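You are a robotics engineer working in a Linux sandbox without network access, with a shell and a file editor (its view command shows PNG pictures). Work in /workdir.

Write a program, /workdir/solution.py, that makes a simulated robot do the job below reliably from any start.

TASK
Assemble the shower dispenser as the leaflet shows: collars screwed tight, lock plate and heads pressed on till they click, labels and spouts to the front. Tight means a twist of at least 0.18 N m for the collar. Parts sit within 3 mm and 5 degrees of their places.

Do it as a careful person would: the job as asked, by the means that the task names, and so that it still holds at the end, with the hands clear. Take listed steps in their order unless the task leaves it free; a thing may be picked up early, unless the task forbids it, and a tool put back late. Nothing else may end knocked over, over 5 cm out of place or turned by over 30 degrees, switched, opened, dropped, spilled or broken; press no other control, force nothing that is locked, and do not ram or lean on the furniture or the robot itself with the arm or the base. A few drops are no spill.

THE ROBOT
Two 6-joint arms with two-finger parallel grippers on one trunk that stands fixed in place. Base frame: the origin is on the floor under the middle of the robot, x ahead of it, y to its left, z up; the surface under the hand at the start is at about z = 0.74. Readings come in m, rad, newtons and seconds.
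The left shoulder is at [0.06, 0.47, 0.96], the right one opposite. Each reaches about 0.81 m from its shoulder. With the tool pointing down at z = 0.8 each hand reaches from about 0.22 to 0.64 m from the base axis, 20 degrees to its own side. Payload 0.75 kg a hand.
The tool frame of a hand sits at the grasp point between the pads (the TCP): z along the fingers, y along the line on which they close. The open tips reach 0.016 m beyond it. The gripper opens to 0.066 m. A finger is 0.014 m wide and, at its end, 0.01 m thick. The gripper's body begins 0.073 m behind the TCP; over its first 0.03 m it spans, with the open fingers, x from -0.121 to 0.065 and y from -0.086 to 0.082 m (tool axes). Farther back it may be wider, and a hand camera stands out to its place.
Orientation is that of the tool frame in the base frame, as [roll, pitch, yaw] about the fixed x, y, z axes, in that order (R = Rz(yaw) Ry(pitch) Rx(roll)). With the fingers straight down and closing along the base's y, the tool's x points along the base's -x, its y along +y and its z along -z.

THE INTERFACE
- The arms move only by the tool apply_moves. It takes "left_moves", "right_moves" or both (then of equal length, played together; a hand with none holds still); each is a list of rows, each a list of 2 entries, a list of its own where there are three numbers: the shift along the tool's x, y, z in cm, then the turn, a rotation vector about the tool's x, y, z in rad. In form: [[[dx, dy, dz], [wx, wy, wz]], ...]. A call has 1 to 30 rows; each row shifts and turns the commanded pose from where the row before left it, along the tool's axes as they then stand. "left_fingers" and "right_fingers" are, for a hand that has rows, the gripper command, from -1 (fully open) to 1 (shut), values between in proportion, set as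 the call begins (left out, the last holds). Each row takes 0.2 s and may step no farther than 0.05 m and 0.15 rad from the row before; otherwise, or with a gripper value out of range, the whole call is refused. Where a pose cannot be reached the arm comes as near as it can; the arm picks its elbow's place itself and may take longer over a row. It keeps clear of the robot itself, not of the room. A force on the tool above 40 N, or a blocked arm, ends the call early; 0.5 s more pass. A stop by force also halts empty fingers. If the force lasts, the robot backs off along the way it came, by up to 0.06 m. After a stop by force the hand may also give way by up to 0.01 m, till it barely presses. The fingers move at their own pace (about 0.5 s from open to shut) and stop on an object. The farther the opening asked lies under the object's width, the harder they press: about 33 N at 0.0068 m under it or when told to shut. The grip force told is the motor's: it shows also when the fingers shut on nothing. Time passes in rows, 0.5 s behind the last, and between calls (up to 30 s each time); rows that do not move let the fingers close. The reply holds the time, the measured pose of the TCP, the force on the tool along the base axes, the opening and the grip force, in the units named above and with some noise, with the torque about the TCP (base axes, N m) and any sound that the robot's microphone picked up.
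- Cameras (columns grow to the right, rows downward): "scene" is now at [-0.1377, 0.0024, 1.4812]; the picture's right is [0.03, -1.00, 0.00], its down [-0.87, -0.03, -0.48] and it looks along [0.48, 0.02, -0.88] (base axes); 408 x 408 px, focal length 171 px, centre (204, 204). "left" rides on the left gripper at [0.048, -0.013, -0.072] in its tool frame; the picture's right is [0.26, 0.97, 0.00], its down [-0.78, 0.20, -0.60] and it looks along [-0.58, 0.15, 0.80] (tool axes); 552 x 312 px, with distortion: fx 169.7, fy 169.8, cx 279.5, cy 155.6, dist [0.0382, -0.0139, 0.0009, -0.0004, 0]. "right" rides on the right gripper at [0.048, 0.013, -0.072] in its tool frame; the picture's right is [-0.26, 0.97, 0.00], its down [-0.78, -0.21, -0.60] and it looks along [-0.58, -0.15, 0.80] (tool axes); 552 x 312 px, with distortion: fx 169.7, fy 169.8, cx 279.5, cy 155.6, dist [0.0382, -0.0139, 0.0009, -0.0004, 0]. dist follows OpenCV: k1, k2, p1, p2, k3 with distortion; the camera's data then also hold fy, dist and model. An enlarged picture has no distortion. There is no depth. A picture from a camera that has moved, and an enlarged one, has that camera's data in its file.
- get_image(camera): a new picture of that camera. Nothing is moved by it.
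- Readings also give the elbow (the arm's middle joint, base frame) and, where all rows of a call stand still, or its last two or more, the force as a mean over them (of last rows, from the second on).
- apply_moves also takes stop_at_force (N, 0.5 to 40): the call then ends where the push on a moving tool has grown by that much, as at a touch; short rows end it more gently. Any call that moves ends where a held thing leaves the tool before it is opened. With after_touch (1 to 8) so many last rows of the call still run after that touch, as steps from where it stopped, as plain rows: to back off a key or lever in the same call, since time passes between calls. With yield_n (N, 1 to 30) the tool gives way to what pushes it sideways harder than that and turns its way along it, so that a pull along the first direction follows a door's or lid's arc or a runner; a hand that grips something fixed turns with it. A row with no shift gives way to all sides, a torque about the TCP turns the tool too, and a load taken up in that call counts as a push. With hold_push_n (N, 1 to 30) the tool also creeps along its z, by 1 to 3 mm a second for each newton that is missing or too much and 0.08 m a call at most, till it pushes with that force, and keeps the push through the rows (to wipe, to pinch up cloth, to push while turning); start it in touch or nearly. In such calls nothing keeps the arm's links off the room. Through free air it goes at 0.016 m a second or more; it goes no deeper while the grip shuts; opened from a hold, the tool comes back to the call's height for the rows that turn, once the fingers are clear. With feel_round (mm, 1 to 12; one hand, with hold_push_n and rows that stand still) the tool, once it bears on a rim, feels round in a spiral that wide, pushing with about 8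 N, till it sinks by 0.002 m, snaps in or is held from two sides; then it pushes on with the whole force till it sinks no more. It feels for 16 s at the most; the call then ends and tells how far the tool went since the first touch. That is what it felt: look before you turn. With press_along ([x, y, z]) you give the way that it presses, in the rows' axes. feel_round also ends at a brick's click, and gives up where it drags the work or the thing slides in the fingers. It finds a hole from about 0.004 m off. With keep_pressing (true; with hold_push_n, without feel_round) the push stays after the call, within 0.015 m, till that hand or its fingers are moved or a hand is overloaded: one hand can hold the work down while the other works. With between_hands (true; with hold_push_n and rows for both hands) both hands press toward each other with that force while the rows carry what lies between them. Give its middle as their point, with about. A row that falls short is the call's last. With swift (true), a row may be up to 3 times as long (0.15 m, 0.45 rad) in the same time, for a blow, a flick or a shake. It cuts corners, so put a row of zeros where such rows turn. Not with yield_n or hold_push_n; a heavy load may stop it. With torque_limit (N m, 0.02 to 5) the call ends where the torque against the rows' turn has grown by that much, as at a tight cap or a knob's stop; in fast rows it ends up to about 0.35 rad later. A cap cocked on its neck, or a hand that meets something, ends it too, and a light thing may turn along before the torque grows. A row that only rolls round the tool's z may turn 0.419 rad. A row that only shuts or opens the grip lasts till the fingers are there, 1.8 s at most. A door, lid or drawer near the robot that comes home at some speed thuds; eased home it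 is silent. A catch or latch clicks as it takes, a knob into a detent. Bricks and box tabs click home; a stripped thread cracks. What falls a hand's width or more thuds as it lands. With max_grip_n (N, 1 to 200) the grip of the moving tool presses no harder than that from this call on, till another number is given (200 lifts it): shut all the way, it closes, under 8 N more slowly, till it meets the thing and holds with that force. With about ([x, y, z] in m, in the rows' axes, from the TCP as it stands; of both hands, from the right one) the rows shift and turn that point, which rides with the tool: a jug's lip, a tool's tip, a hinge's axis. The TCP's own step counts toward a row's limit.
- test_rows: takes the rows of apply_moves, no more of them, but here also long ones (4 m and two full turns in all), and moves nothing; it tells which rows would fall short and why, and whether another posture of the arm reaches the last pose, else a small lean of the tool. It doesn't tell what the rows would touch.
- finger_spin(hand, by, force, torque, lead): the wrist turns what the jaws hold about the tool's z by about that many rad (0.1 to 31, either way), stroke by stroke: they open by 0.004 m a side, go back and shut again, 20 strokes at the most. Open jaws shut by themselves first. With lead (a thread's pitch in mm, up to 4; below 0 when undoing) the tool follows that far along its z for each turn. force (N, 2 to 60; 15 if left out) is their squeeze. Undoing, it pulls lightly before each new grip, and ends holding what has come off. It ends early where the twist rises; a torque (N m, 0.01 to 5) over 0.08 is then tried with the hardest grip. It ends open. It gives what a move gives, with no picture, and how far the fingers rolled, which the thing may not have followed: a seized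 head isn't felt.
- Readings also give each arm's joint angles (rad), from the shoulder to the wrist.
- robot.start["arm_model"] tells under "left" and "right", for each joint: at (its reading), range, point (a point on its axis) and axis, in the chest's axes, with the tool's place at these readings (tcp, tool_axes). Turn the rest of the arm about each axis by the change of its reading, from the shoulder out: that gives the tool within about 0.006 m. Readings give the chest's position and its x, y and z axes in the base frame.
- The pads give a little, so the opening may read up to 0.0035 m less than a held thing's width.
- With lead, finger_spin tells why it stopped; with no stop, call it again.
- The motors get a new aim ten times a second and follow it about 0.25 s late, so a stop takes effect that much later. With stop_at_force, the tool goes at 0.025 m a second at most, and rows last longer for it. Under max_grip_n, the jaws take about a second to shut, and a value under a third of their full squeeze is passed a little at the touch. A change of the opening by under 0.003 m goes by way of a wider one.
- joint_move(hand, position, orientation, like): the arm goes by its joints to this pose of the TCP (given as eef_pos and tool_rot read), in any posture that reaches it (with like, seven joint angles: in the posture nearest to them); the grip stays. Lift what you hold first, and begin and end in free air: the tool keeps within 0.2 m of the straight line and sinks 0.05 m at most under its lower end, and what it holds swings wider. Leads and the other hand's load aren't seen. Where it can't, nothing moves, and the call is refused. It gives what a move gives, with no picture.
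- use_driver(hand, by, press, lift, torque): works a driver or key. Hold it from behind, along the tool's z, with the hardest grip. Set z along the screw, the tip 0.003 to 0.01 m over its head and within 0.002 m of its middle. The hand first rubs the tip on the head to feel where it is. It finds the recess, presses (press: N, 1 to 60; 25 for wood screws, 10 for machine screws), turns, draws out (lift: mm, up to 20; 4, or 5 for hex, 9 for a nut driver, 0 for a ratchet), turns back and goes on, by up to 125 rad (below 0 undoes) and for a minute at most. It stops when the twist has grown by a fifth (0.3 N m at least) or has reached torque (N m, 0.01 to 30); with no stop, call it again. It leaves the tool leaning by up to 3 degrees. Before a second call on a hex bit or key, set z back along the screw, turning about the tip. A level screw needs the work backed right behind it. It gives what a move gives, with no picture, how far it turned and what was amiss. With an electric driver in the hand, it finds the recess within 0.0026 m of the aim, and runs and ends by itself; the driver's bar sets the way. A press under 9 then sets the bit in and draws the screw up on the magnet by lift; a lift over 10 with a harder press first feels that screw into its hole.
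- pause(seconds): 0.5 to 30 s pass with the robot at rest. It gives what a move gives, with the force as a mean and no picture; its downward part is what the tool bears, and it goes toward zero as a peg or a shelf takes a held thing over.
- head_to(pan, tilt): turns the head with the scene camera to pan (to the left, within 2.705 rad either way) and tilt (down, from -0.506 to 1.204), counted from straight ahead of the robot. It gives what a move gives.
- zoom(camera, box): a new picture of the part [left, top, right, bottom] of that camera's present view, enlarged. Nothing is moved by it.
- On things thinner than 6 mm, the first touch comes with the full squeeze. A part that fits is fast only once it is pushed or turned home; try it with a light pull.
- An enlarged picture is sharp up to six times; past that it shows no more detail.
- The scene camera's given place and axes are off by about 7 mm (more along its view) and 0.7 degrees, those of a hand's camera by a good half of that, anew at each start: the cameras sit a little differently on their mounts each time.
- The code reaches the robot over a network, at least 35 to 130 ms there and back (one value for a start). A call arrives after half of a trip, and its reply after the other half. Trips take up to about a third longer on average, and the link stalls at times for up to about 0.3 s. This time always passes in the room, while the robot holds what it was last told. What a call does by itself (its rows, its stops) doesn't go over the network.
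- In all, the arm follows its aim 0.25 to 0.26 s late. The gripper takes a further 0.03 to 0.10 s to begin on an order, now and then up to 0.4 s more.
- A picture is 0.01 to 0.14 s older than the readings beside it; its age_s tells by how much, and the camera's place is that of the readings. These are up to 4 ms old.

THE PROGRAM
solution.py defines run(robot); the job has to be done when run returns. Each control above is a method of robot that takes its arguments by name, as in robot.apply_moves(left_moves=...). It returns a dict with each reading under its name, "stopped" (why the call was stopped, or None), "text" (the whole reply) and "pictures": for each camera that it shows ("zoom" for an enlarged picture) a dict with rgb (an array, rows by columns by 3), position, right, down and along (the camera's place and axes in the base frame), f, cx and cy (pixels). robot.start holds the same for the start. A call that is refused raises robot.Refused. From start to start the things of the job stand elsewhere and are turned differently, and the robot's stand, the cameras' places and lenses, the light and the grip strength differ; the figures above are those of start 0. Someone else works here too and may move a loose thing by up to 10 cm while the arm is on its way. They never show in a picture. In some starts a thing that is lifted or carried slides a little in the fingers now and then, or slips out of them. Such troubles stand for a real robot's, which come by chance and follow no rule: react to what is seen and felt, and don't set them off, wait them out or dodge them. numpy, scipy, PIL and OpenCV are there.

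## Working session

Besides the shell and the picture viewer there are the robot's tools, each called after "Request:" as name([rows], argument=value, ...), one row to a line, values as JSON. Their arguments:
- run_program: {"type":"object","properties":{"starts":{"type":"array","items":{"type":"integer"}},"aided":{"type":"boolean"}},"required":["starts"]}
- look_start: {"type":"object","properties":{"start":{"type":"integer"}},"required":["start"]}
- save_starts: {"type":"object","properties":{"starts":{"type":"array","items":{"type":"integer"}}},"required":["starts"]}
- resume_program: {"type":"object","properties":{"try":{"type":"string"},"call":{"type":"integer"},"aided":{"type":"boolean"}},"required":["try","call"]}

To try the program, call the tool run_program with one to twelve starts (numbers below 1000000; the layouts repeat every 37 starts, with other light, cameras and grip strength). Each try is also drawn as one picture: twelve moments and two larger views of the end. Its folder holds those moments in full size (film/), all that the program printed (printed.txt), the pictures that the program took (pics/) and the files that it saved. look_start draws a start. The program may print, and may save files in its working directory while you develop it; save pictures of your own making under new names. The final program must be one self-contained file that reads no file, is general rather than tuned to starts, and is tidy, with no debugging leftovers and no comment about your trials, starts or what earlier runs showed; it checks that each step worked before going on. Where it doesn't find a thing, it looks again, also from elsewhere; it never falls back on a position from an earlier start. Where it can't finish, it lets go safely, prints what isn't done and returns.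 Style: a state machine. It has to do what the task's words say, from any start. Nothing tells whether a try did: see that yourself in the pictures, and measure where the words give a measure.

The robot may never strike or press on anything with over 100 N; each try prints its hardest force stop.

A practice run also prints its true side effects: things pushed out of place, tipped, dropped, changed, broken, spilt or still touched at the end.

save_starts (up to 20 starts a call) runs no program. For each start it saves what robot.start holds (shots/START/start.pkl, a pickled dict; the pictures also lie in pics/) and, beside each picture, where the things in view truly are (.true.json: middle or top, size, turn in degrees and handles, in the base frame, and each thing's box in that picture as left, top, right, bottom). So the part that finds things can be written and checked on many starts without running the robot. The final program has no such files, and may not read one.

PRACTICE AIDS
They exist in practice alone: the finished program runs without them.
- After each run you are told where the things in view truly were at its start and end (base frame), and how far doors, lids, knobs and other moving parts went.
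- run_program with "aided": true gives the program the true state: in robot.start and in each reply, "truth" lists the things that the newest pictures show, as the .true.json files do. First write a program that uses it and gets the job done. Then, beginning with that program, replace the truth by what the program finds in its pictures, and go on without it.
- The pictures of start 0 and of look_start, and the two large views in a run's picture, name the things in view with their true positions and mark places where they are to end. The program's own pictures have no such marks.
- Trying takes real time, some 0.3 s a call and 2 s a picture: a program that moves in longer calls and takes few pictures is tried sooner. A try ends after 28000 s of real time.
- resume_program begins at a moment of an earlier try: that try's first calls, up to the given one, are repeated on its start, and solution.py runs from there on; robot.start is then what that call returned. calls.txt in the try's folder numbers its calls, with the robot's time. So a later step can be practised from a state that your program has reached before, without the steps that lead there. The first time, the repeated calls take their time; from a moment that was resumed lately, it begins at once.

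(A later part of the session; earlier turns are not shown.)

```bash
cd /workdir; ls; wc -l src/*.py; cat mk.sh exp.py dbg.py lg.sh ed.py
```

```text
C.pkl
D.json
H0.pkl
HL.pkl
SC.pkl
SH.pkl
WS.pkl
bak
bundle.out
bundle.py
dbg.py
dev.py
dims.py
ed.py
exp.py
explib.py
lay.py
lg.sh
mk.sh
mont.py
old
old_chain.py
ov.py
pics
prof
prof.py
runs
sheet.py
shots
shp.py
solution.py
src
start0
t1.py
t10.py
t11.py
t12.py
t13.py
t14.py
t15.py
t16.py
t17.py
t2.py
t3.py
t4.out
t4.py
t5.py
t5b.py
t6.py
t7.py
t8.py
t9.py
v
   240 src/a_geom.py
   246 src/b_view.py
    46 src/c_arm.py
   212 src/d_arm.py
   118 src/e_models.py
   292 src/f_things.py
   281 src/g_world.py
   344 src/h_plan.py
   311 src/i_skills.py
   197 src/j_job.py
  2287 total
#!/bin/bash
# mk.sh exp.py -> solution.py with the dev harness
cd /workdir; (for f in src/[a-y]_*.py; do cat $f; echo; echo; done; cat dbg.py; [ -n "$1" ] && cat $1) > solution.py; python -c "import ast;ast.parse(open('solution.py').read())"
def run(robot):
    def edit(job):
        w = job.world; w.steps = [w.steps[3]]
    dev_run(robot, edit, 3)
# ================================================================ DEV HARNESS
import pickle, time, os, traceback
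np.set_printoptions(precision=1, suppress=True, linewidth=200)
U = np.repeat([1e3, 1 / DEG], 3)
class Dbg: last = None; n = 0; calls = 0; truth = {}; B = None; f = None; looks = []; t = 0; cpu = time.process_time(); PICS = True
def log(*a):
    if Dbg.f is None: Dbg.f = open('log.txt', 'w')
    print('[%d %.0fs]' % (Dbg.calls, Dbg.t), *a, file=Dbg.f, flush=True)
def draw(view, bodies, blockers=None, scale=2, gamma=0.7, apart=3, im=None, color=(255, 0, 0)):
    if im is None: im = cv2.resize((255 * (view.rgb / 255.) ** gamma).astype(np.uint8), None, fx=scale, fy=scale, interpolation=cv2.INTER_CUBIC)
    if not bodies: return im
    t = Trace(view, bodies, bodies if blockers is None else blockers, apart)
    if t.count:
        t.project()
        for u, v in (t.uv + 0.5) * scale - 0.5: cv2.circle(im, (int(round(u * 16)), int(round(v * 16))), 12, color, -1, cv2.LINE_AA, 4)
    return im
NAME = {'green': 'shampoo bottle', 'blue': 'conditioner bottle', 'orange': 'body wash bottle'}
TRUE = {'pump': 'pump', 'collar': 'collar', 'head': 'pump head', 'plate': 'lock plate'}
def versus(th):
    if Dbg.B is None: return ''
    c = [t for t in Dbg.truth if t['name'] == (NAME[th.colour] if th.kind is BOTTLE else TRUE[th.kind.name])]
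    if not c: return ''
    tr = min(c, key=lambda t: length(th.centre + Dbg.B - t['centre']))
    return 'TRUE c%s yaw %s tilt %s err %s' % ((tr['centre'] - Dbg.B) * 1e3, wrap(tr['yaw'] + 90, 360), tr['tilt'], (th.centre + Dbg.B - tr['centre']) * 1e3)
def show(th): return '%s cr %.2f c%s yaw %.1f lean %.1f %s' % (th.name, th.credit, th.centre * 1e3, heading(th.pose) / DEG, lean(th.pose) / DEG, versus(th))
class Spy:
    def __init__(self, robot):
        self.robot, self.start, self.Refused = robot, robot.start, robot.Refused; self.note(robot.start)
    def note(self, r):
        Dbg.t = r.get('time', Dbg.t)
        if r.get('truth'):
            Dbg.truth = r['truth']
            for t in r['truth']:
                if t['name'] == 'dispenser bracket':
                    B = vec(*t['centre'][:2], .75)
                    if Dbg.B is None: Dbg.B = B
                    elif Dbg.last != (t['centre'], t['yaw']): log('BRACKET', (B - Dbg.B) * 1e3, t['yaw'] + 90)
                    Dbg.last = t['centre'], t['yaw']
    def __getattr__(self, name):
        def call(**k):
            r = getattr(self.robot, name)(**k); Dbg.calls += 1; self.note(r)
            if name not in ('get_image', 'zoom'):
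                h = k.get('hand') or ('left' if 'left_moves' in k else 'right')
                extra = [l for l in r['text'].split('\n') if not l.startswith(('left_', 'right_', 'time', 'chest', 'head pan', 'Done', 'truth', 'left joints', 'right joints'))]
                log('   ', name, h[0], len(k.get(h + '_moves', ())), {a: b for a, b in k.items() if 'moves' not in a and a != 'hand'} or '', 'F', np.array(r[h + '_ft_force']), 'M %.2f' % r[h + '_moment'][2], 'w %.1f g %.0f' % (r[h + '_width'] * 1e3, r[h + '_grip_force']), r['stopped'] or '', ' | '.join(extra)[:600])
            return r
        return call
def frames(w): return [w.arms[0].tool, w.arms[1].tool, w.bracket] + w.things
def seats(w): return sum(w.steps, [])
def snapshot(w): return dict(things=[(t.name, t.found, t.sure, None if t.seat is None else seats(w).index(t.seat), t.local.copy(), None if t.parent is None else frames(w).index(t.parent), t.credit, t.doubt, t.faces.copy()) for t in w.things], done=[s.done for s in seats(w)], shelf=w.shelf.local, bracket=(w.bracket.local, w.bracket.doubt), leaflet=w.leaflet.local, scene=w.scene_camera.local, mats=dict(w.mats),
    arms=[dict(q=a.q, told=a.told, mount=a.mount, cam=a.camera.local, width=a.width, tool=a.tool.local, drift=dict(a.drift.__dict__), slack=a.aim - a.q, calibrated=a.calibrated) for a in w.arms])
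def restore(w, s, live=True):
    for t, (_, t.found, t.sure, seat, t.local, p, t.credit, t.doubt, t.faces) in zip(w.things, s['things']):
        t.parent = None if p is None else frames(w)[p]
        if 'done' in s and seat is not None: t.seat = seats(w)[seat]; t.seat.part = t; t.seat.done = s['done'][seat]
    w.shelf.local, w.leaflet.local, w.scene_camera.local, w.mats = s['shelf'], s['leaflet'], s['scene'], s['mats']
    if 'bracket' in s: w.bracket.local, w.bracket.doubt = s['bracket']
    for a, d in zip(w.arms, s['arms']):
        a.mount, a.camera.local, a.calibrated = d['mount'], d['cam'], d['calibrated']; a.drift.__dict__.update(d['drift'])
        a.locate(a.told if live else d['told']); a.aim = a.q + d['slack']
        if not live:
            a.width = d['width']; a.tool.local = d['tool']
            for f, k in zip(a.fingers, (-1, 1)): f.local = shift(y=k * a.width / 2)
_view = View.__init__
def view_init(self, picture, camera): _view(self, picture, camera); self.picture = picture
View.__init__ = view_init
_look = World.look
def look(self, arm, focus=(), points=None, **k):
    before = snapshot(self); guess = arm.pose(); taken = []; failed = True
    _pic = self.picture
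    def picture(*a, **k): taken.append(_pic(*a, **k)); return taken[-1]
    self.picture = picture
    try:
        views = _look(self, arm, focus, points, **k); failed = False
        return views
    finally:
        del self.picture
        Dbg.n += 1; bl = self.bodies() + arm.fingers
        log('LOOK', Dbg.n, arm.side, 'FAILED' if failed else '', 'tool', arm.pose()[:3, 3] * 1e3, 'moved', offset(guess, arm.pose()) * U, 'board %.2f %d' % support(taken[:1], [self.board, self.bracket], bl), 'br', (offset(np.eye(4), self.bracket.local) * U)[[0, 1, 5]])
        for t in focus: log('      ', show(t), 'inhand %s' % (np.r_[t.local[:3, 3] * 1e3, t.local[:3, 2] / DEG],) if t.held else '')
        pickle.dump(dict(before=before, after=snapshot(self), side=arm.side, focus=[self.things.index(t) for t in focus], points=points, pics=[v.picture for v in taken], truth=Dbg.truth, B=Dbg.B, call=Dbg.calls, k=k), open('L%03d.pkl' % Dbg.n, 'wb'))
_relocate = relocate
def relocate(mover, *a):
    p = mover.local; r = _relocate(mover, *a)
    if r: log('  RELOCATED', getattr(mover, 'name', 'bracket'), offset(p, mover.local) * U)
    return r
_survey = World.survey
def survey(self, *a, **k):
    r = _survey(self, *a, **k); log('SURVEY')
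    for t in self.things:
        if not t.seat and (not t.sure or t.kind is BOTTLE): log('      ', t.found, t.sure, show(t), t.faces if t.kind is BOTTLE else '')
    return r
World.survey = survey
_settle = Arm.settle
def settle(self, goal, point=(0, 0, 0), *a, **k):
    m0 = np.r_[self.miss(goal, point)] * U; r = _settle(self, goal, point, *a, **k); log('  settle', r, m0, '->', np.r_[self.miss(goal, point)] * U); return r
Arm.settle = settle
_glide = Arm.glide
def glide(self, goal, *a, **k):
    m0 = np.r_[self.miss(goal)] * U; r = _glide(self, goal, *a, **k); log('  glide', r, m0, '->', np.r_[self.miss(goal)] * U); return r
Arm.glide = glide
def checkpoint(w, name, **more): pickle.dump(dict(snapshot(w), B=Dbg.B, **more), open('C%03d_%s.pkl' % (Dbg.calls, name), 'wb')); log('CHECKPOINT', name)
def showmove(m):
    T = m.taking(); P = m.seat.pose @ m.turn @ m.grasp
    log('MOVE cost %.2f' % m.cost, m.arm.side, m.thing.name, getattr(m.seat, 'name', 'STAGE'), 'from', T[:3, 3] * 1e3, 'z', T[:3, 2], 'x', T[:3, 0], 'to', P[:3, 3] * 1e3, 'z', P[:3, 2], 'x', P[:3, 0], 'w', m.width * 1e3)
def resume(robot, run, name):
    import glob
    f = sorted(glob.glob('/workdir/runs/%s*/C*%s.pkl' % (run, name)))[-1]; s = pickle.load(open(f, 'rb')); Dbg.calls = int(os.path.basename(f)[1:4]); Dbg.B = s.get('B', Dbg.B)
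    if 'arm_model' not in robot.start or 'left' not in robot.start.get('pictures', {}):
        st = pickle.load(open('/workdir/shots/0/start.pkl', 'rb')); robot.start = dict(st, **{k: v for k, v in robot.start.items() if k != 'pictures'})
    w = World(robot); restore(w, s); return w, s
def _state(name):
    f = getattr(Job, name)
    def g(self):
        if name != 'choose': log('STATE', name, self.thing.name if self.thing and name not in ('take', 'fasten') else '')
        if name == 'take': showmove(self.move)
        try: return f(self)
        except Exception as e:
            log('TROUBLE', repr(e)); raise
        finally:
            if name in ('check', 'fasten'):
                for s in self.world.seats:
                    if s.part is (self.thing if name == 'check' else self.seat.part) and s.part: log('MISFIT', s.name, s.done, np.array(s.misfit(s.part)) * [1e3, 1e3, 57.3])
    setattr(Job, name, g)
for _n in 'prepare survey choose search inspect check take carry put_in set_down fasten recover finish give_up'.split(): _state(_n)
_press = Arm.press
def press(self, *a, **k):
    _follow = self.follow; rec = [(self.q, self.aim, self.reply[self.side + '_ft_force'], self.reply[self.side + '_moment'])]; p0 = self.pose()
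    def follow(*a, **k):
        r = _follow(*a, **k); rec.append((self.q, self.aim, self.reply[self.side + '_ft_force'], self.reply[self.side + '_moment']))
        log('  press', offset(p0, self.pose()) * U, 'F', np.array(rec[-1][2]), 'clicks', self.clicks); return r
    self.follow = follow
    try: return _press(self, *a, **k)
    finally: del self.follow; pickle.dump(rec, open('P%04d.pkl' % Dbg.calls, 'wb'))
Arm.press = press
def dev_run(robot, edit=None, limit=8):
    global MOST_TROUBLES
    MOST_TROUBLES = limit; t0 = time.time()
    try:
        job = Job(Spy(robot))
        if edit: edit(job)
        job.run()
    except Exception:
        log(traceback.format_exc()); print(traceback.format_exc()[-700:])
    log('END real %.0f cpu %.0f' % (time.time() - t0, time.process_time() - Dbg.cpu))
#!/bin/bash
# lg.sh run [from] [to]: condensed log
f=$(ls -d /workdir/runs/$1*$S|head -1)/log.txt
grep -v "apply_moves . [0-9]* \({'[a-z]*_fingers': -\?[0-9.]*}\)\? F \[[^]]*\] M [-0-9.]* w [0-9.]* g [0-9]* *$" $f | awk -v a=${2:-0} -v b=${3:-99999} '{ if (match($0,/^\[[0-9]+/)) n=substr($0,2,RLENGTH-1)+0; if (n>=a && n<=b) print }' | sed 's/  */ /g; s/\[ /[/g' | cut -c1-${W:-260}
def sub(f,*pairs):
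    f=f if '/' in f or f.endswith('.py') else __import__('glob').glob('/workdir/src/%s_*.py'%f)[0]
    s=open(f).read()
    for a,b in pairs:
        assert s.count(a)==1,(f,a,s.count(a)); s=s.replace(a,b)
    open(f,'w').write(s)
def between(f,a,b,new):
    f=f if '/' in f or f.endswith('.py') else __import__('glob').glob('/workdir/src/%s_*.py'%f)[0]
    s=open(f).read(); assert s.count(a)==1,(a,s.count(a)); i=s.index(a); j=s.index(b,i) if b else len(s)
    open(f,'w').write(s[:i]+new+s[j:])
```

```bash
cd /workdir; cat src/a_geom.py src/b_view.py
```

```text
from itertools import permutations, product

import numpy as np
import cv2
from scipy.linalg import block_diag
from scipy.spatial import ConvexHull
from scipy.spatial.transform import Rotation

# ---------------------------------------------------------------- rigid motions (4 x 4 matrices; m, rad)

MM = 0.001
DEG = np.pi / 180
X, Y, Z = np.eye(3)
RANDOM = np.random.default_rng(0)


def vec(*values):
    return np.array(values, float)


def dot(a, b):
    return np.einsum('...i,...i', a, b)


def length(v):
    return np.sqrt(dot(v, v))


def unit(v):
    return v / np.maximum(length(v), 1e-12)[..., None]


def turn(rotvecs):
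    rotvecs = np.array(rotvecs, float)
    return Rotation.from_rotvec(rotvecs.reshape(-1, 3)).as_matrix().reshape(rotvecs.shape + (3,))


def rotvec(R):
    return Rotation.from_matrix(R.reshape(-1, 3, 3)).as_rotvec().reshape(R.shape[:-1])


def frame(R=np.eye(3), p=(0, 0, 0)):
    T = np.zeros(np.broadcast_shapes(np.shape(R)[:-2], np.shape(p)[:-1]) + (4, 4))
    T[..., :3, :3], T[..., :3, 3], T[..., 3, 3] = R, p, 1
    return T


def shift(x=0.0, y=0.0, z=0.0):
    return frame(p=np.stack(np.broadcast_arrays(x, y, z), -1))


def spin(axis, angle):
    return frame(turn(np.multiply.outer(angle, axis)))


def inv(T):
    R = np.swapaxes(T[..., :3, :3], -1, -2)
    return frame(R, -(R @ T[..., :3, 3:])[..., 0])


def carry(T, points):
    """Points taken through one pose, or through each of an array of poses."""
    if T.ndim == 2:
        return np.asarray(points) @ T[:3, :3].T + T[:3, 3]
    return points @ np.swapaxes(T[..., :3, :3], -1, -2) + T[..., None, :3, 3]


def nudged(T, step):
    """A pose shifted and turned about its own origin by a six-vector, given in the outer axes."""
    return frame(turn(step[..., 3:]) @ T[..., :3, :3], T[..., :3, 3] + step[..., :3])


def offset(A, B):
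    """The six-vector by which A is nudged to B."""
    R = B[..., :3, :3] @ np.swapaxes(A[..., :3, :3], -1, -2)
    return np.concatenate([B[..., :3, 3] - A[..., :3, 3], rotvec(R)], -1)


def wrap(angle, period=2 * np.pi):
    return (angle + period / 2) % period - period / 2


def heading(T):
    return np.arctan2(T[..., 1, 0], T[..., 0, 0])


def lean(T):
    return np.arccos(np.clip(T[..., 2, 2], -1, 1))


def spread(*deviations):
    """A covariance from deviations in mm (three) and degrees (three)."""
    return np.diag((vec(*deviations) * np.repeat([MM, DEG], 3)) ** 2)


def scatter(covariance, count):
    return RANDOM.standard_normal((count, 6)) @ np.linalg.cholesky(covariance).T


# ---------------------------------------------------------------- shapes: sampled edges and convex solids


class Solid:
    def __init__(self, corners):
        self.corners = corners
        self.planes = np.unique(np.round(ConvexHull(corners).equations, 7), axis=0)
        self.middle = (corners.min(0) + corners.max(0)) / 2
        self.radius = length(corners - self.middle).max()

    def span(self, starts, rays, grow=0.0):
        """Where the lines start + t * ray enter and leave; they miss where the first is the greater."""
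        normals = self.planes[:, :3]
        rate = normals @ np.atleast_2d(rays).T + 1e-9
        at = (grow - normals @ np.atleast_2d(starts).T - self.planes[:, 3:]) / rate
        return np.where(rate < 0, at, -np.inf).max(0), np.where(rate > 0, at, np.inf).min(0)


class Shape:
    """A rigid thing, given in mm. Each edge sample has a point, a tangent, two axes across it, in those axes the
    normals of the faces that meet there, a rounding radius, a side (for round flanks) and its edge's number."""

    def __init__(self, pitch=2.0):
        self.pitch = pitch
        self.table = np.zeros((0, 19), np.float32)
        self.solids = []

    def add(self, P, T, N1, N2, radius=0.0, side=0):
        n, number = len(P), self.table[-1, -1] + 1 if len(self.table) else 0
        U = unit(np.cross(T, vec(0.48, 0.6, 0.64)))
        V = np.cross(T, U)
        vectors = [np.broadcast_to(c, (n, 3)) for c in (P * MM, T, U, V)]
        numbers = [np.broadcast_to(c, n) for c in (dot(N1, U), dot(N1, V), dot(N2, U), dot(N2, V), radius * MM, side, number)]
        self.table = np.vstack([self.table, np.column_stack(vectors + numbers)]).astype(np.float32)

    def line(self, a, b, n1=Z, n2=Z, radius=0.0, side=0):
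        a, b = vec(*a), vec(*b)
        n = max(3, int(length(b - a) / self.pitch + 0.5))
        s = (np.arange(n) + 0.5) / n
        if np.ndim(radius):
            radius = radius[0] + s * (radius[1] - radius[0])
        self.add(a + s[:, None] * (b - a), unit(b - a), n1, n2, radius, side)

    def loop(self, corners, normal=Z):
        for a, b in zip(corners, np.roll(corners, 1, 0)):
            self.line(a, b, normal, normal)

    def ring(self, x, y, z, r, up=1, out=1, radius=0.0):
        n = max(16, int(2 * np.pi * r / self.pitch + 0.5))
        for quarter in np.array_split(2 * np.pi * (np.arange(n) + 0.5) / n, 4):
            radial = np.c_[np.cos(quarter), np.sin(quarter), 0 * quarter]
            P = vec(x, y, z - up * radius) + (r - out * radius) * radial
            self.add(P, np.cross(Z, radial), up * Z, out * radial, radius)

    def solid(self, corners):
        self.solids.append(Solid(np.asarray(corners, float) * MM))

    def box(self, lo, hi, radius=0.0, edges='tbv'):
        """Edges: t on top, b at the bottom, v upright."""
        ends = np.array([lo, hi], float)
        core = ends + [[radius], [-radius]]
        for k in range(3):
            i, j = (k + 1) % 3, (k + 2) % 3
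            for si, sj in np.ndindex(2, 2):
                a, b = core.copy()
                a[i] = b[i] = core[si, i]
                a[j] = b[j] = core[sj, j]
                if ('v' if k == 2 else 't' if a[2] == core[1, 2] else 'b') in edges:
                    self.line(a, b, np.eye(3)[i] * (2 * si - 1), np.eye(3)[j] * (2 * sj - 1), radius)
        ends += [[0.35 * radius], [-0.35 * radius]]
        self.solid([ends[list(corner), [0, 1, 2]] for corner in np.ndindex(2, 2, 2)])

    def drum(self, x, y, r, z0, z1, radius=0.0, edges='tbv', top=None):
        """An upright cylinder, or a cone where the top's radius is given."""
        top = r if top is None else top
        if 't' in edges:
            self.ring(x, y, z1, top, 1, radius=radius)
        if 'b' in edges:
            self.ring(x, y, z0, r, -1, radius=radius)
        if 'v' in edges:
            for side in (1, -1):
                self.line((x, y, z0 + radius), (x, y, z1 - radius), radius=(r, top), side=side)
        cut = 0.35 * radius
        self.solid([[x + (q - cut) * np.cos(t), y + (q - cut) * np.sin(t), z]
                    for q, z in ((r, z0 + cut), (top, z1 - cut)) for t in np.arange(12) * np.pi / 6])

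    def outline(self, eye, index=slice(None)):
        """Points and tangents of the edges as an eye (or each of many eyes) sees them, and which of them face it."""
        table, eye = self.table[index], eye.astype(np.float32)
        P, T, U, V = np.split(table[:, :12], 4, 1)
        u1, v1, u2, v2, radius, side = table[:, 12:18].T
        u, v = eye @ U.T - dot(P, U), eye @ V.T - dot(P, V)
        far = np.hypot(u, v) + 1e-9
        s = np.minimum(radius / far, 1)
        out = np.where(side != 0, side, np.sign(u * (v1 + v2) - v * (u1 + u2))) * np.sqrt(1 - s * s)
        P = P + (radius / far * (s * u - out * v))[..., None] * U + (radius / far * (s * v + out * u))[..., None] * V
        a, b = u * u1 + v * v1 - radius, u * u2 + v * v2 - radius
        return P, T, np.where(side != 0, s < 0.9, np.where(radius > 0, a * b < 0, (a > 0) | (b > 0)))

    def ranges(self, eye, rays, grow):
        """How far each ray from an eye goes till it meets one of the solids, grown by so much."""
        far = np.full(len(rays), 9.0)
        to = np.array([solid.middle for solid in self.solids]) - eye
        radii = np.array([solid.radius for solid in self.solids]) + 2 * abs(grow)
        close = (to @ rays.T) ** 2 > (dot(to, to) - radii ** 2)[:, None]
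        for k in np.flatnonzero(close.any(1)):
            enter, leave = self.solids[k].span(eye, rays[close[k]], grow)
            far[close[k]] = np.minimum(far[close[k]], np.where(np.maximum(enter, 0) < leave, enter, 9.0))
        return far

    def outside(self, P):
        """How far each point lies outside the solids (below zero: inside)."""
        flat = P.reshape(-1, 3).T
        depths = [(solid.planes[:, :3] @ flat + solid.planes[:, 3:]).max(0) for solid in self.solids]
        return np.min(depths, 0).reshape(P.shape[:-1])

    def corners(self):
        return np.vstack([solid.corners for solid in self.solids])


class Body:
    """A shape with a pose, in the world or riding on another body."""

    def __init__(self, shape=None, local=np.eye(4), parent=None, blur=-0.3 * MM):
        self.shape, self.local, self.parent = shape, local, parent
        self.blur = blur

    @property
    def pose(self):
        return self.base @ self.local

    @property
    def base(self):
        return np.eye(4) if self.parent is None else self.parent.pose

    def rides(self, other):
        return self is other or (self.parent is not None and self.parent.rides(other))

    def attach(self, parent):
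        pose, self.parent = self.pose, parent
        self.local = inv(self.base) @ pose
# ---------------------------------------------------------------- pictures, and the fitting of bodies to them


def sample(image, uv):
    flat = np.asarray(uv, np.float32).reshape(-1, 2)
    padded = np.zeros((len(flat) // 1024 + 1, 1024, 2), np.float32)
    padded.reshape(-1, 2)[:len(flat)] = flat
    out = cv2.remap(image, padded, None, cv2.INTER_LINEAR, borderMode=cv2.BORDER_REPLICATE)
    return out.reshape(-1, *image.shape[2:])[:len(flat)].reshape(*np.shape(uv)[:-1], *image.shape[2:])


def grain(image, faint):
    """The direction of the edges at each pixel as a doubled angle, about of unit length where they are clear."""
    gx, gy = (np.atleast_3d(cv2.Sobel(image, cv2.CV_32F, i, 1 - i, scale=1 / 8)) for i in (1, 0))
    xx, xy, yy = (gx * gx).sum(2), (gx * gy).sum(2), (gy * gy).sum(2)
    return np.dstack([xx - yy, 2 * xy]) / (xx + yy + faint ** 2)[..., None]


def doubled(direction):
    """The doubled angle of the normal to a direction in the picture."""
    x, y = direction[..., 0], direction[..., 1]
    return np.stack([y * y - x * x, -2 * x * y], -1) / (x * x + y * y + 1e-12)[..., None]


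def ranges(bodies, eye, rays):
    """How far each ray from an eye goes till it meets one of the bodies."""
    far = np.full(len(rays), 9.0)
    for body in bodies:
        pose = body.pose
        far = np.minimum(far, body.shape.ranges((eye - pose[:3, 3]) @ pose[:3, :3], rays @ pose[:3, :3], body.blur))
    return far


class View:
    """One picture with its lens; the camera is a body whose axes are right, down and along."""

    def __init__(self, picture, camera):
        self.camera = camera
        self.rgb = np.ascontiguousarray(picture['rgb'], np.uint8)
        self.size = vec(*self.rgb.shape[1::-1])
        self.f = vec(picture['f'], picture.get('fy', picture['f']))
        self.c = vec(picture['cx'], picture['cy']) - 0.5
        self.dist = vec(*picture.get('dist', np.zeros(5)))
        axes = np.array([picture['right'], picture['down'], picture['along']], float).T
        self.told = frame(turn(rotvec(axes)), picture['position'])
        self.smooth = cv2.GaussianBlur(self.rgb.astype(np.float32), (0, 0), 0.7)
        self.maps = {}

    def pixels(self, Q):
        """Where points, given in the camera's axes, show."""
        depth = np.maximum(Q[..., 2], 1e-3)
        x, y = Q[..., 0] / depth, Q[..., 1] / depth
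        if self.dist.any():
            k1, k2, p1, p2, k3 = self.dist.tolist()
            r2 = np.minimum(x * x + y * y, 4.0)
            k = 1 + r2 * (k1 + r2 * (k2 + r2 * k3))
            x, y = x * k + 2 * p1 * x * y + p2 * (r2 + 2 * x * x), y * k + p1 * (r2 + 2 * y * y) + 2 * p2 * x * y
        (fx, fy), (cx, cy) = self.f.tolist(), self.c.tolist()
        return np.stack([x * fx + cx, y * fy + cy], -1)

    def project(self, P):
        return self.pixels(carry(inv(self.camera.pose), P))

    def rays(self, uv):
        K = np.array([[self.f[0], 0, self.c[0]], [0, self.f[1], self.c[1]], [0, 0, 1]])
        q = cv2.undistortPoints(np.asarray(uv, float).reshape(-1, 1, 2), K, self.dist).reshape(-1, 2)
        return unit(np.c_[q, np.ones(len(q))]) @ self.camera.pose[:3, :3].T

    def holds(self, uv, border=3):
        half = (self.size - 1) / 2
        return (np.abs(uv[..., 0] - half[0]) < half[0] - border) & (np.abs(uv[..., 1] - half[1]) < half[1] - border)

    def sees(self, P, bodies):
        """Which points of the world lie in the picture and behind none of the bodies."""
        Q = carry(inv(self.camera.pose), P)
        seen = self.holds(self.pixels(Q)) & (length(Q[:, :2]) < 1.9 * Q[:, 2])
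        eye = self.camera.pose[:3, 3]
        seen[seen] = length(P[seen] - eye) < ranges(bodies, eye, unit(P[seen] - eye))
        return seen

    def edges(self, blur):
        if 'edges' not in self.maps:
            self.maps['edges'] = grain(np.log(self.smooth + 25), 0.05)
        if blur not in self.maps:
            self.maps[blur] = cv2.GaussianBlur(self.maps['edges'], (0, 0), blur) * max(1.0, blur / 1.5)
        return self.maps[blur]

    def find_edges(self, uv, normal, reach):
        """Looks along each normal for the likeliest edge: how far off it is (px) and how clear (0 to 1)."""
        n = int(np.ceil(reach.max())) + 2
        steps = np.arange(-n, n + 1.0)
        line = uv[:, None] + steps[:, None] * normal[:, None]
        along = 1.5 * np.c_[normal[:, 1], -normal[:, 0]][:, None]
        profile = sum(sample(self.smooth, line + k * along) for k in (-1, 0, 1)) / 3
        rise = (profile[:, 2:] - profile[:, :-2]) / 2
        slope = length(rise)
        left, mid, right = slope[:, :-2], slope[:, 1:-1], slope[:, 2:]
        place = steps[2:-2] + np.clip((left - right) / (2 * np.minimum(left - 2 * mid + right, -1e-9)), -0.5, 0.5)
        contrast = length(rise[:, 1:-1] / (profile[:, 2:-2] + 25))
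        clear = contrast ** 2 / (contrast ** 2 + 0.04 ** 2)
        merit = ((mid >= left) & (mid > right)) * clear * contrast ** 0.3 * np.exp(-(place / reach[:, None]) ** 2)
        best = np.arange(len(uv)), merit.argmax(1)
        return place[best], clear[best] * (merit[best] > 0)


class Trace:
    """The edge samples of some bodies that one view shows, a few pixels apart."""

    def __init__(self, view, bodies, blockers, apart=4):
        self.view, self.bodies = view, bodies
        eye = view.camera.pose[:3, 3]
        self.index = [slice(None)] * len(bodies)
        P, T, facing, owner, edge = self.points()
        number = np.concatenate([np.arange(len(body.shape.table)) for body in bodies])
        keep = np.flatnonzero(facing & (np.abs(dot(unit(P - eye), T)) < 0.985) & view.sees(P, []))
        cell = (view.project(P[keep]) // apart) @ vec(1, 1000)
        keep = keep[np.unique(edge[keep] * 1e6 + cell, return_index=True)[1]]
        keep = np.sort(keep[view.sees(P[keep], blockers)])
        self.index = [number[keep[owner[keep] == k]] for k in range(len(bodies))]
        self.owner, self.edge = owner[keep], np.unique(edge[keep], return_inverse=True)[1]
        self.count = len(keep)

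    def points(self):
        parts = []
        for k, (body, index) in enumerate(zip(self.bodies, self.index)):
            pose = body.pose
            P, T, facing = body.shape.outline(carry(inv(pose), self.view.camera.pose[:3, 3]), index)
            edge = body.shape.table[index, -1] + 1000 * k
            parts.append((carry(pose, P), T @ pose[:3, :3].T, facing, np.full(len(P), k), edge))
        return [np.concatenate(column) for column in zip(*parts)]

    def project(self):
        """Sets the samples' places, their normals in the picture, and how they move along those."""
        self.P, T = self.points()[:2]
        self.uv = self.view.project(self.P)
        slopes = np.stack([self.view.project(self.P + 1e-5 * axis) - self.uv for axis in (X, Y, Z)], -1) / 1e-5
        along = unit(np.einsum('nij,nj->ni', slopes, T))
        self.normal = np.c_[-along[:, 1], along[:, 0]]
        self.pull = np.einsum('ni,nij->nj', self.normal, slopes)

    def sense(self, mover):
        """For each sample: 1 if it moves with a body, -1 if the camera does, 0 if both or neither do."""
        return vec(*[body.rides(mover) for body in self.bodies])[self.owner] - self.view.camera.rides(mover)

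    def jacobian(self, mover):
        R = mover.base[:3, :3]
        arms = self.P - mover.pose[:3, 3]
        return self.sense(mover)[:, None] * np.c_[self.pull @ R, np.cross(arms, self.pull) @ R]


def trace_all(views, bodies, blockers, apart=4):
    traces = [Trace(view, bodies, blockers, apart) for view in views]
    return [trace for trace in traces if trace.count]


def fit(views, bodies, blockers, priors, reaches=(2.0, 1.4, 1.0, 0.7, 0.5, 0.4, 0.4)):
    """Moves the bodies named in priors (body: (pose, covariance)) till the edges of all bodies lie on those of
    the pictures, which are sought within each of the reaches (mm) in turn. Gives the covariance of each."""
    weight = block_diag(*[np.linalg.inv(covariance) for _, covariance in priors.values()])
    for k, reach in enumerate(reaches):
        if k % 4 == 0:
            traces = trace_all(views, bodies, blockers)
        A = weight.copy()
        b = weight @ np.concatenate([offset(body.local, pose) for body, (pose, _) in priors.items()])
        for trace in traces:
            trace.project()
            scale = length(trace.pull) * MM
            window = np.clip(reach * (scale + 1.5), 1.3, 9)
            off, clear = trace.view.find_edges(trace.uv, trace.normal, window)
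            w = clear / (1 + (2 * off / window) ** 2) ** 2
            w /= 0.4 ** 2 + np.bincount(trace.edge, w)[trace.edge] * (0.2 ** 2 + (0.15 * scale) ** 2)
            J = np.hstack([trace.jacobian(body) for body in priors])
            A += J.T @ (J * w[:, None])
            b += J.T @ (w * off)
        for body, step in zip(priors, np.linalg.solve(A, b).reshape(-1, 6)):
            body.local = nudged(body.local, step)
    covariance = np.linalg.inv(A)
    return {body: covariance[6 * k:6 * k + 6, 6 * k:6 * k + 6] for k, body in enumerate(priors)}


def support(views, bodies, blockers):
    """The share of the bodies' visible edges that the pictures bear out, and the number of samples seen."""
    marks = [np.zeros(0)]
    for trace in trace_all(views, bodies, blockers):
        trace.project()
        near = 0.8 + 0.25 * length(trace.pull) * MM
        off, clear = trace.view.find_edges(trace.uv, trace.normal, 2 * near)
        way = sample(trace.view.edges(0.7), trace.uv + off[:, None] * trace.normal)
        along = dot(unit(way), doubled(trace.normal[:, ::-1] * (1, -1)))
        marks.append(np.sqrt(clear) * np.exp(-(off / near) ** 4) * (along > 0.6))
    marks = np.concatenate(marks)
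    return marks.sum() / (len(marks) + 5), len(marks)


def scan(view, group, poses, blur):
    """How well the edges of a group of bodies agree at the best of many poses of the first (of nearly one turn),
    and that pose."""
    usual = poses[len(poses) // 2]
    bodies = [Body(body.shape, usual @ inv(group[0].pose) @ body.pose) for body in group]
    P, T = Trace(view, bodies, bodies, 6).points()[:2]
    ways = doubled(view.project(P + MM * T) - view.project(P))
    uv = view.pixels(carry((inv(view.camera.pose) @ poses @ inv(usual)).astype(np.float32), P.astype(np.float32)))
    merit = np.einsum('nmi,mi,nm->n', sample(view.edges(blur), uv), ways, view.holds(uv)) / (len(P) + 10)
    return merit.max(), poses[merit.argmax()]


def climb(merit, trials, vary, keep, children):
    """Keeps the best trials and lets each give way to the best of its children."""
    parents = trials[np.argsort(-merit(trials))[:keep]]
    brood = vary(np.repeat(parents, children, 0))
    brood[::children] = parents
    best = merit(brood).reshape(len(parents), children).argmax(1)
    return brood[np.arange(len(parents)) * children + best]


def seek(views, bodies, blockers, mover, covariance):
    """Tries many poses of one body within a covariance, and leaves it at the one whose edges agree best."""
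    traces = trace_all(views, bodies, blockers, 7)
    for trace in traces:
        trace.project()
    J = np.vstack([np.zeros((1, 6))] + [trace.jacobian(mover) for trace in traces])
    moved = np.count_nonzero(J.any(1))
    if moved < 8:
        return
    H, weight = J.T @ J / moved, np.linalg.inv(covariance)
    start, base, back = mover.local, mover.base, inv(mover.pose)

    def merit(steps):
        move = base @ nudged(start, steps) @ back
        total = -0.006 * np.sum(steps @ weight * steps, 1)
        for trace in traces:
            view, pick = trace.view, np.flatnonzero(trace.sense(mover))[::moved // 250 + 1]
            to_camera = inv(view.camera.pose) @ (inv(move) if view.camera.rides(mover) else move)
            uv = view.pixels(carry(to_camera.astype(np.float32), trace.P[pick].astype(np.float32)))
            ways = doubled(trace.normal[pick, ::-1] * (1, -1))
            total += np.einsum('nmi,mi->n', sample(view.edges(blur), uv), ways) * (moved // 250 + 1) / moved
        return total

    wide = np.sqrt(np.trace(H @ covariance))
    steps = np.vstack([np.zeros(6), scatter(1.5 * covariance, int(np.clip(20 * wide ** 2, 60, 3000)))])
    for pixels, keep in ((6, 40), (4, 24), (3, 16), (2, 10), (1.4, 6), (1, 4), (0.7, 2)):
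        if pixels < 1.2 * max(wide, 1):
            blur = float(np.clip(round(0.7 * pixels), 1, 4))
            near = np.linalg.inv(4 * weight + H * 6 / pixels ** 2)
            steps = climb(merit, steps, lambda s: s + scatter(near, len(s)), keep, 30)
    mover.local = nudged(start, steps[merit(steps).argmax()])
```

```bash
cd /workdir; cat src/c_arm.py src/d_arm.py
```

```text
# ---------------------------------------------------------------- the arms' kinematics

DOWN = np.diag([-1.0, 1.0, -1.0])
UPPER_ARM, UPPER_BEND, FOREARM, HAND = np.hypot(0.3, 0.06), np.arctan2(0.06, 0.3), 0.3, 0.2
JOINT_LOW = vec(-2.6, -1.2, 0.36, -2.8, 0.3, -2.98)
JOINT_HIGH = vec(2.6, 1.19, 2.75, 2.8, 2.12, 2.98)
JOINT_AXES = (2, 1, 1, 2, 1, 2)
LINKS = np.array([[0, 0, 0], [0.06, 0, 0.3], [0, 0, FOREARM], [0, 0, 0], [0, 0, 0], [0, 0, HAND]])


def about(axis, angle):
    """Rotation matrices about a coordinate axis, for any array of angles."""
    i, j = (axis + 1) % 3, (axis + 2) % 3
    R = np.zeros(np.shape(angle) + (3, 3))
    R[..., axis, axis] = 1
    R[..., i, i] = R[..., j, j] = np.cos(angle)
    R[..., j, i] = np.sin(angle)
    R[..., i, j] = -R[..., j, i]
    return R


def forward(q):
    """The tool's pose from the shoulder, and each joint's place and axis, for any array of postures."""
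    R, p = np.eye(3), np.zeros(q.shape[:-1] + (3,))
    places, axes = [], []
    for j, axis in enumerate(JOINT_AXES):
        R = R @ about(axis, q[..., j])
        places.append(p)
        axes.append(R[..., axis])
        p = p + R @ LINKS[j]
    return frame(R, p), np.stack(places, -2), np.stack(axes, -2)


def backward(T):
    """The postures for tool poses given from the shoulder, and how far inside the joints' limits they lie."""
    wrist = T[..., :3, 3] - HAND * T[..., :3, 2]
    far = length(wrist)
    bend = np.arccos(np.clip((far ** 2 - UPPER_ARM ** 2 - FOREARM ** 2) / (2 * UPPER_ARM * FOREARM), -1, 1))
    swing = np.arctan2(wrist[..., 1], wrist[..., 0])
    lift = (np.arccos(wrist[..., 2] / far) - UPPER_BEND
            - np.arctan2(FOREARM * np.sin(bend), UPPER_ARM + FOREARM * np.cos(bend)))
    elbow = bend + UPPER_BEND
    R = np.swapaxes(about(2, swing) @ about(1, lift + elbow), -1, -2) @ T[..., :3, :3]
    q = np.stack([swing, lift, elbow, np.arctan2(R[..., 1, 2], R[..., 0, 2]),
                  np.arccos(np.clip(R[..., 2, 2], -1, 1)), np.arctan2(R[..., 2, 1], -R[..., 2, 0])], -1)
    return q, (np.minimum(q - JOINT_LOW, JOINT_HIGH - q) * vec(1, 3, 1, 1, 1, 1)).min(-1)
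# ---------------------------------------------------------------- one arm: where it truly is, and how to move it

STILL = [[0.0, 0.0, 0.0], [0.0, 0.0, 0.0]]
OPEN = 66 * MM
STIFFNESS = vec(260, 260, 260, 60, 80, 20)


class Trouble(Exception):
    """A step did not work out."""


class Drift:
    """How far the tool lies from where the motors read it: a Gaussian process over the arm's postures, made of
    offsets of the mount, the joints and the tool, of sag, and of a local rest."""

    SIZES = np.r_[[9 * MM] * 3, [0.7 * DEG] * 3, [0.5 * DEG] * 6, [3 * MM] * 3, [2.5 * DEG] * 3, [1.5 * DEG] * 3]
    LOCAL = spread(1.5, 1.5, 1.5, 0.5, 0.5, 0.5)

    def __init__(self):
        self.postures, self.errors, self.noise = np.zeros((0, 6)), np.zeros((0, 6)), []
        self.basis, self.weights, self.precision = np.zeros((0, len(self.SIZES))), np.zeros(0), np.zeros((0, 0))

    def terms(self, q):
        T, places, axes = forward(q)
        R, p = T[..., :3, :3], T[..., :3, 3]
        eye, zero = np.broadcast_to(np.eye(3), R.shape), np.zeros(R.shape)
        joints = np.concatenate([np.cross(axes, p[..., None, :] - places), axes], -1)
        Rt = np.swapaxes(R, -1, -2)
        rows = [np.concatenate([eye, zero], -1), np.concatenate([np.cross(eye, p[..., None, :]), eye], -1), joints,
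                np.concatenate([Rt, zero], -1), np.concatenate([zero, Rt], -1),
                joints[..., [1, 2, 4], :] * joints[..., [1, 2, 4], 2:3]]
        return np.swapaxes(np.concatenate(rows, -2), -1, -2) * self.SIZES

    def kinship(self, q):
        return np.exp(-length((q[..., None, :] - self.postures) * vec(1, 1, 1, 0.6, 0.6, 0.4)) / 0.7)

    def learn(self, q, error, noise):
        """The newest sighting is taken at its word, as the things around were placed by it too."""
        self.postures, self.errors = np.vstack([self.postures, q])[-60:], np.vstack([self.errors, error])[-60:]
        self.noise = [older + self.LOCAL * 0.004 for older in self.noise[-59:]] + [noise]
        self.basis = np.vstack(self.terms(self.postures))
        K = self.basis @ self.basis.T + np.kron(self.kinship(self.postures), self.LOCAL)
        K += block_diag(*self.noise[:-1], 0.02 * noise)
        self.precision = np.linalg.inv(K)
        self.weights = self.precision @ self.errors.ravel()

    def mean(self, q):
        return (self.terms(q) @ (self.basis.T @ self.weights)
                + self.kinship(q) @ self.weights.reshape(-1, 6) @ self.LOCAL)

    def doubt(self, q):
        terms = self.terms(q)
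        link = terms @ self.basis.T + np.kron(self.kinship(q), self.LOCAL)
        return terms @ terms.T + 1.02 * self.LOCAL - link @ self.precision @ link.T


class Arm:
    """Poses are those of the real tool in the board's frame; postures are what the motors read."""

    def __init__(self, robot, side):
        self.robot, self.side = robot, side
        self.sign = 1 if side == 'left' else -1
        chest = frame(np.array(robot.start['chest axes']).T, robot.start['chest position'])
        self.shoulder = shift(*carry(chest, robot.start['arm_model'][side]['point'][1]))
        self.mount = self.shoulder
        self.parking = backward(frame(turn(self.sign * 20 * DEG * Z) @ DOWN, (0.14, self.sign * 0.11, 0.16)))[0]
        self.drift = Drift()
        self.tool = Body()
        self.camera = Body(parent=self.tool)
        self.fingers = [Body(finger_shape(k), parent=self.tool, blur=2 * MM) for k in (-1, 1)]
        self.calibrated, self.attempts, self.mountings = False, 0, []
        self.shut, self.held_width, self.clicks = False, 0.0, 0
        self.read(robot.start)
        self.aim = self.q
        self.camera.local = inv(self.told) @ View(robot.start['pictures'][side], None).told

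    def read(self, reply):
        R = Rotation.from_euler('xyz', reply[self.side + '_tool_rot']).as_matrix()
        self.locate(frame(R, reply[self.side + '_eef_pos']))
        self.width = reply[self.side + '_width']
        for finger, k in zip(self.fingers, (-1, 1)):
            finger.local = shift(y=k * self.width / 2)
        self.reply = reply

    def read_camera(self, told):
        """The camera's place in a picture is a later reading of the tool's pose than that of the last move."""
        self.mountings.append(inv(self.told) @ told)
        first = self.mountings[0]
        self.locate(told @ inv(nudged(first, np.median(offset(first, np.array(self.mountings)), 0))))

    def locate(self, told):
        self.told = told
        self.q = backward(inv(self.shoulder) @ told)[0]
        self.tool.local = self.pose()

    @property
    def parked(self):
        return np.abs(self.q - self.parking).max() < 0.1

    def pose(self, q=None):
        q = self.q if q is None else q
        return self.mount @ nudged(forward(q)[0], self.drift.mean(q))

    def posture(self, T, rounds=3):
        T = inv(self.mount) @ T
        q, room = backward(T)
        for _ in range(rounds):
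            q, room = backward(nudged(T, -self.drift.mean(q)))
        return q, room

    @staticmethod
    def play(q):
        """Half the band in which friction holds each joint still; the shoulder's grows with its load."""
        reach = length(forward(q)[0][:2, 3])
        return vec(1.8, 26 * reach, 6.0, 2.0, 3.2, 2.0) * 1e-3

    def follow(self, path, width=None, touch=False, wait=0, **options):
        """Plays a list of postures. Each joint is aimed beyond its goal by its play, so that it gets there.
        Where the tool may touch something, all that is left of the way is counted as wound up in the joints."""
        aims, start, last, slack = [self.aim], self.q, self.q, self.aim - self.q
        for q in path:
            moves = np.abs(q - last) > 0.8e-3
            slack = np.where(moves, np.sign(q - last) * self.play(q), slack)
            if len(aims) == 1 and len(path) > 1:
                aims.append(last + slack)
            last = np.where(moves, q, last)
            aims.append(last + slack)
        rows = self.rows(aims) + [STILL] * wait
        for i in range(0, len(rows), 30):
            if self.call(rows[i:i + 30], width, **options)['stopped']:
                return False
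        self.aim = aims[-1]
        if not touch:
            play = self.play(self.q)
            self.aim = self.q + np.where(np.abs(self.q - start) > 2.5e-3, slack, np.clip(self.aim - self.q, -play, play))
        return True

    @staticmethod
    def rows(aims):
        aims = np.vstack(aims[:1] + [np.linspace(a, b, int(np.abs(b - a).max() / 0.5) + 2)[1:] for a, b in zip(aims, aims[1:])])
        rows, poses = [], forward(aims)[0]
        for A, B in zip(poses, poses[1:]):
            step = offset(np.eye(4), inv(A) @ B)
            n = int(max(length(step[:3]) / 0.049, length(step[3:]) / 0.148)) + 1
            rows += [[(100 / n * turn(-step[3:] * i / n) @ step[:3]).tolist(), (step[3:] / n).tolist()] for i in range(n)]
        return rows

    def call(self, rows, width=None, **options):
        options[self.side + '_moves'] = rows
        if width is not None:
            options[self.side + '_fingers'] = float(np.clip(1 - 2 * width / OPEN, -1, 1))
            self.shut, self.held_width = width == 0, 0.0
        self.read(self.robot.apply_moves(**options))
        heard = self.reply['text'].partition('heard:')[2].partition('\n')[0]
        self.clicks += 'snap' in heard or 'click' in heard
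        if self.reply['stopped']:
            self.aim = self.q
        if self.width < self.held_width - 3.5 * MM:
            self.held_width = self.width
            raise Trouble('the part has slipped in the %s hand' % self.side)
        return self.reply

    def grip(self, width):
        """Shuts the fingers, and tells whether they hold something of that width."""
        self.call([STILL] * 4, 0.0, max_grip_n=200)
        self.held_width = self.width
        return abs(self.width - width + 1.5 * MM) < 4 * MM

    def open(self, width):
        self.call([STILL] * 3, width)

    def line(self, goal, step=8 * MM):
        """The postures along a straight way from here to a pose."""
        here = self.pose()
        way = offset(here, goal)
        n = int(max(length(way[:3]) / step, length(way[3:]) / 0.1)) + 1
        return self.posture(nudged(here, way * np.arange(1, n + 1)[:, None] / n))

    def glide(self, goal, **options):
        path, play = self.line(goal)
        if play.min() < -0.05 or np.abs(np.diff(np.vstack([self.q, path]), axis=0)).max() > 0.7:
            return False
        return self.follow(path, **options)

    def press(self, most):
        """Presses straight down, harder and harder, till something clicks; then eases off. Tells whether it did."""
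        clicks, start = self.clicks, self.q
        tool, places, axes = forward(start)
        give = -np.cross(axes, tool[:3, 3] - places)[:, 2] / STIFFNESS
        for force in np.arange(6, most, 4):
            if self.clicks > clicks or length(vec(*self.reply[self.side + '_ft_force'])) > 32:
                break
            if not self.follow([start + force * give], touch=True, wait=1):
                break
        self.call(self.rows([self.aim, self.q]))
        self.aim = self.q
        return self.clicks > clicks

    def miss(self, goal, point=(0, 0, 0)):
        """What is left to go: the shift of a point that rides with the tool, and the turn."""
        here = self.pose()
        return carry(goal, point) - carry(here, point), offset(here, goal)[3:]

    def settle(self, goal, point=(0, 0, 0), across=1.0 * MM, height=1.5 * MM, angle=0.8 * DEG, tries=8):
        for _ in range(tries):
            away, askew = self.miss(goal, point)
            if length(away[:2]) < across and abs(away[2]) < height and length(askew) < angle:
                return True
            q, room = self.posture(goal)
            if room < -0.08 or not self.follow([q]):
                return False
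        return False
```

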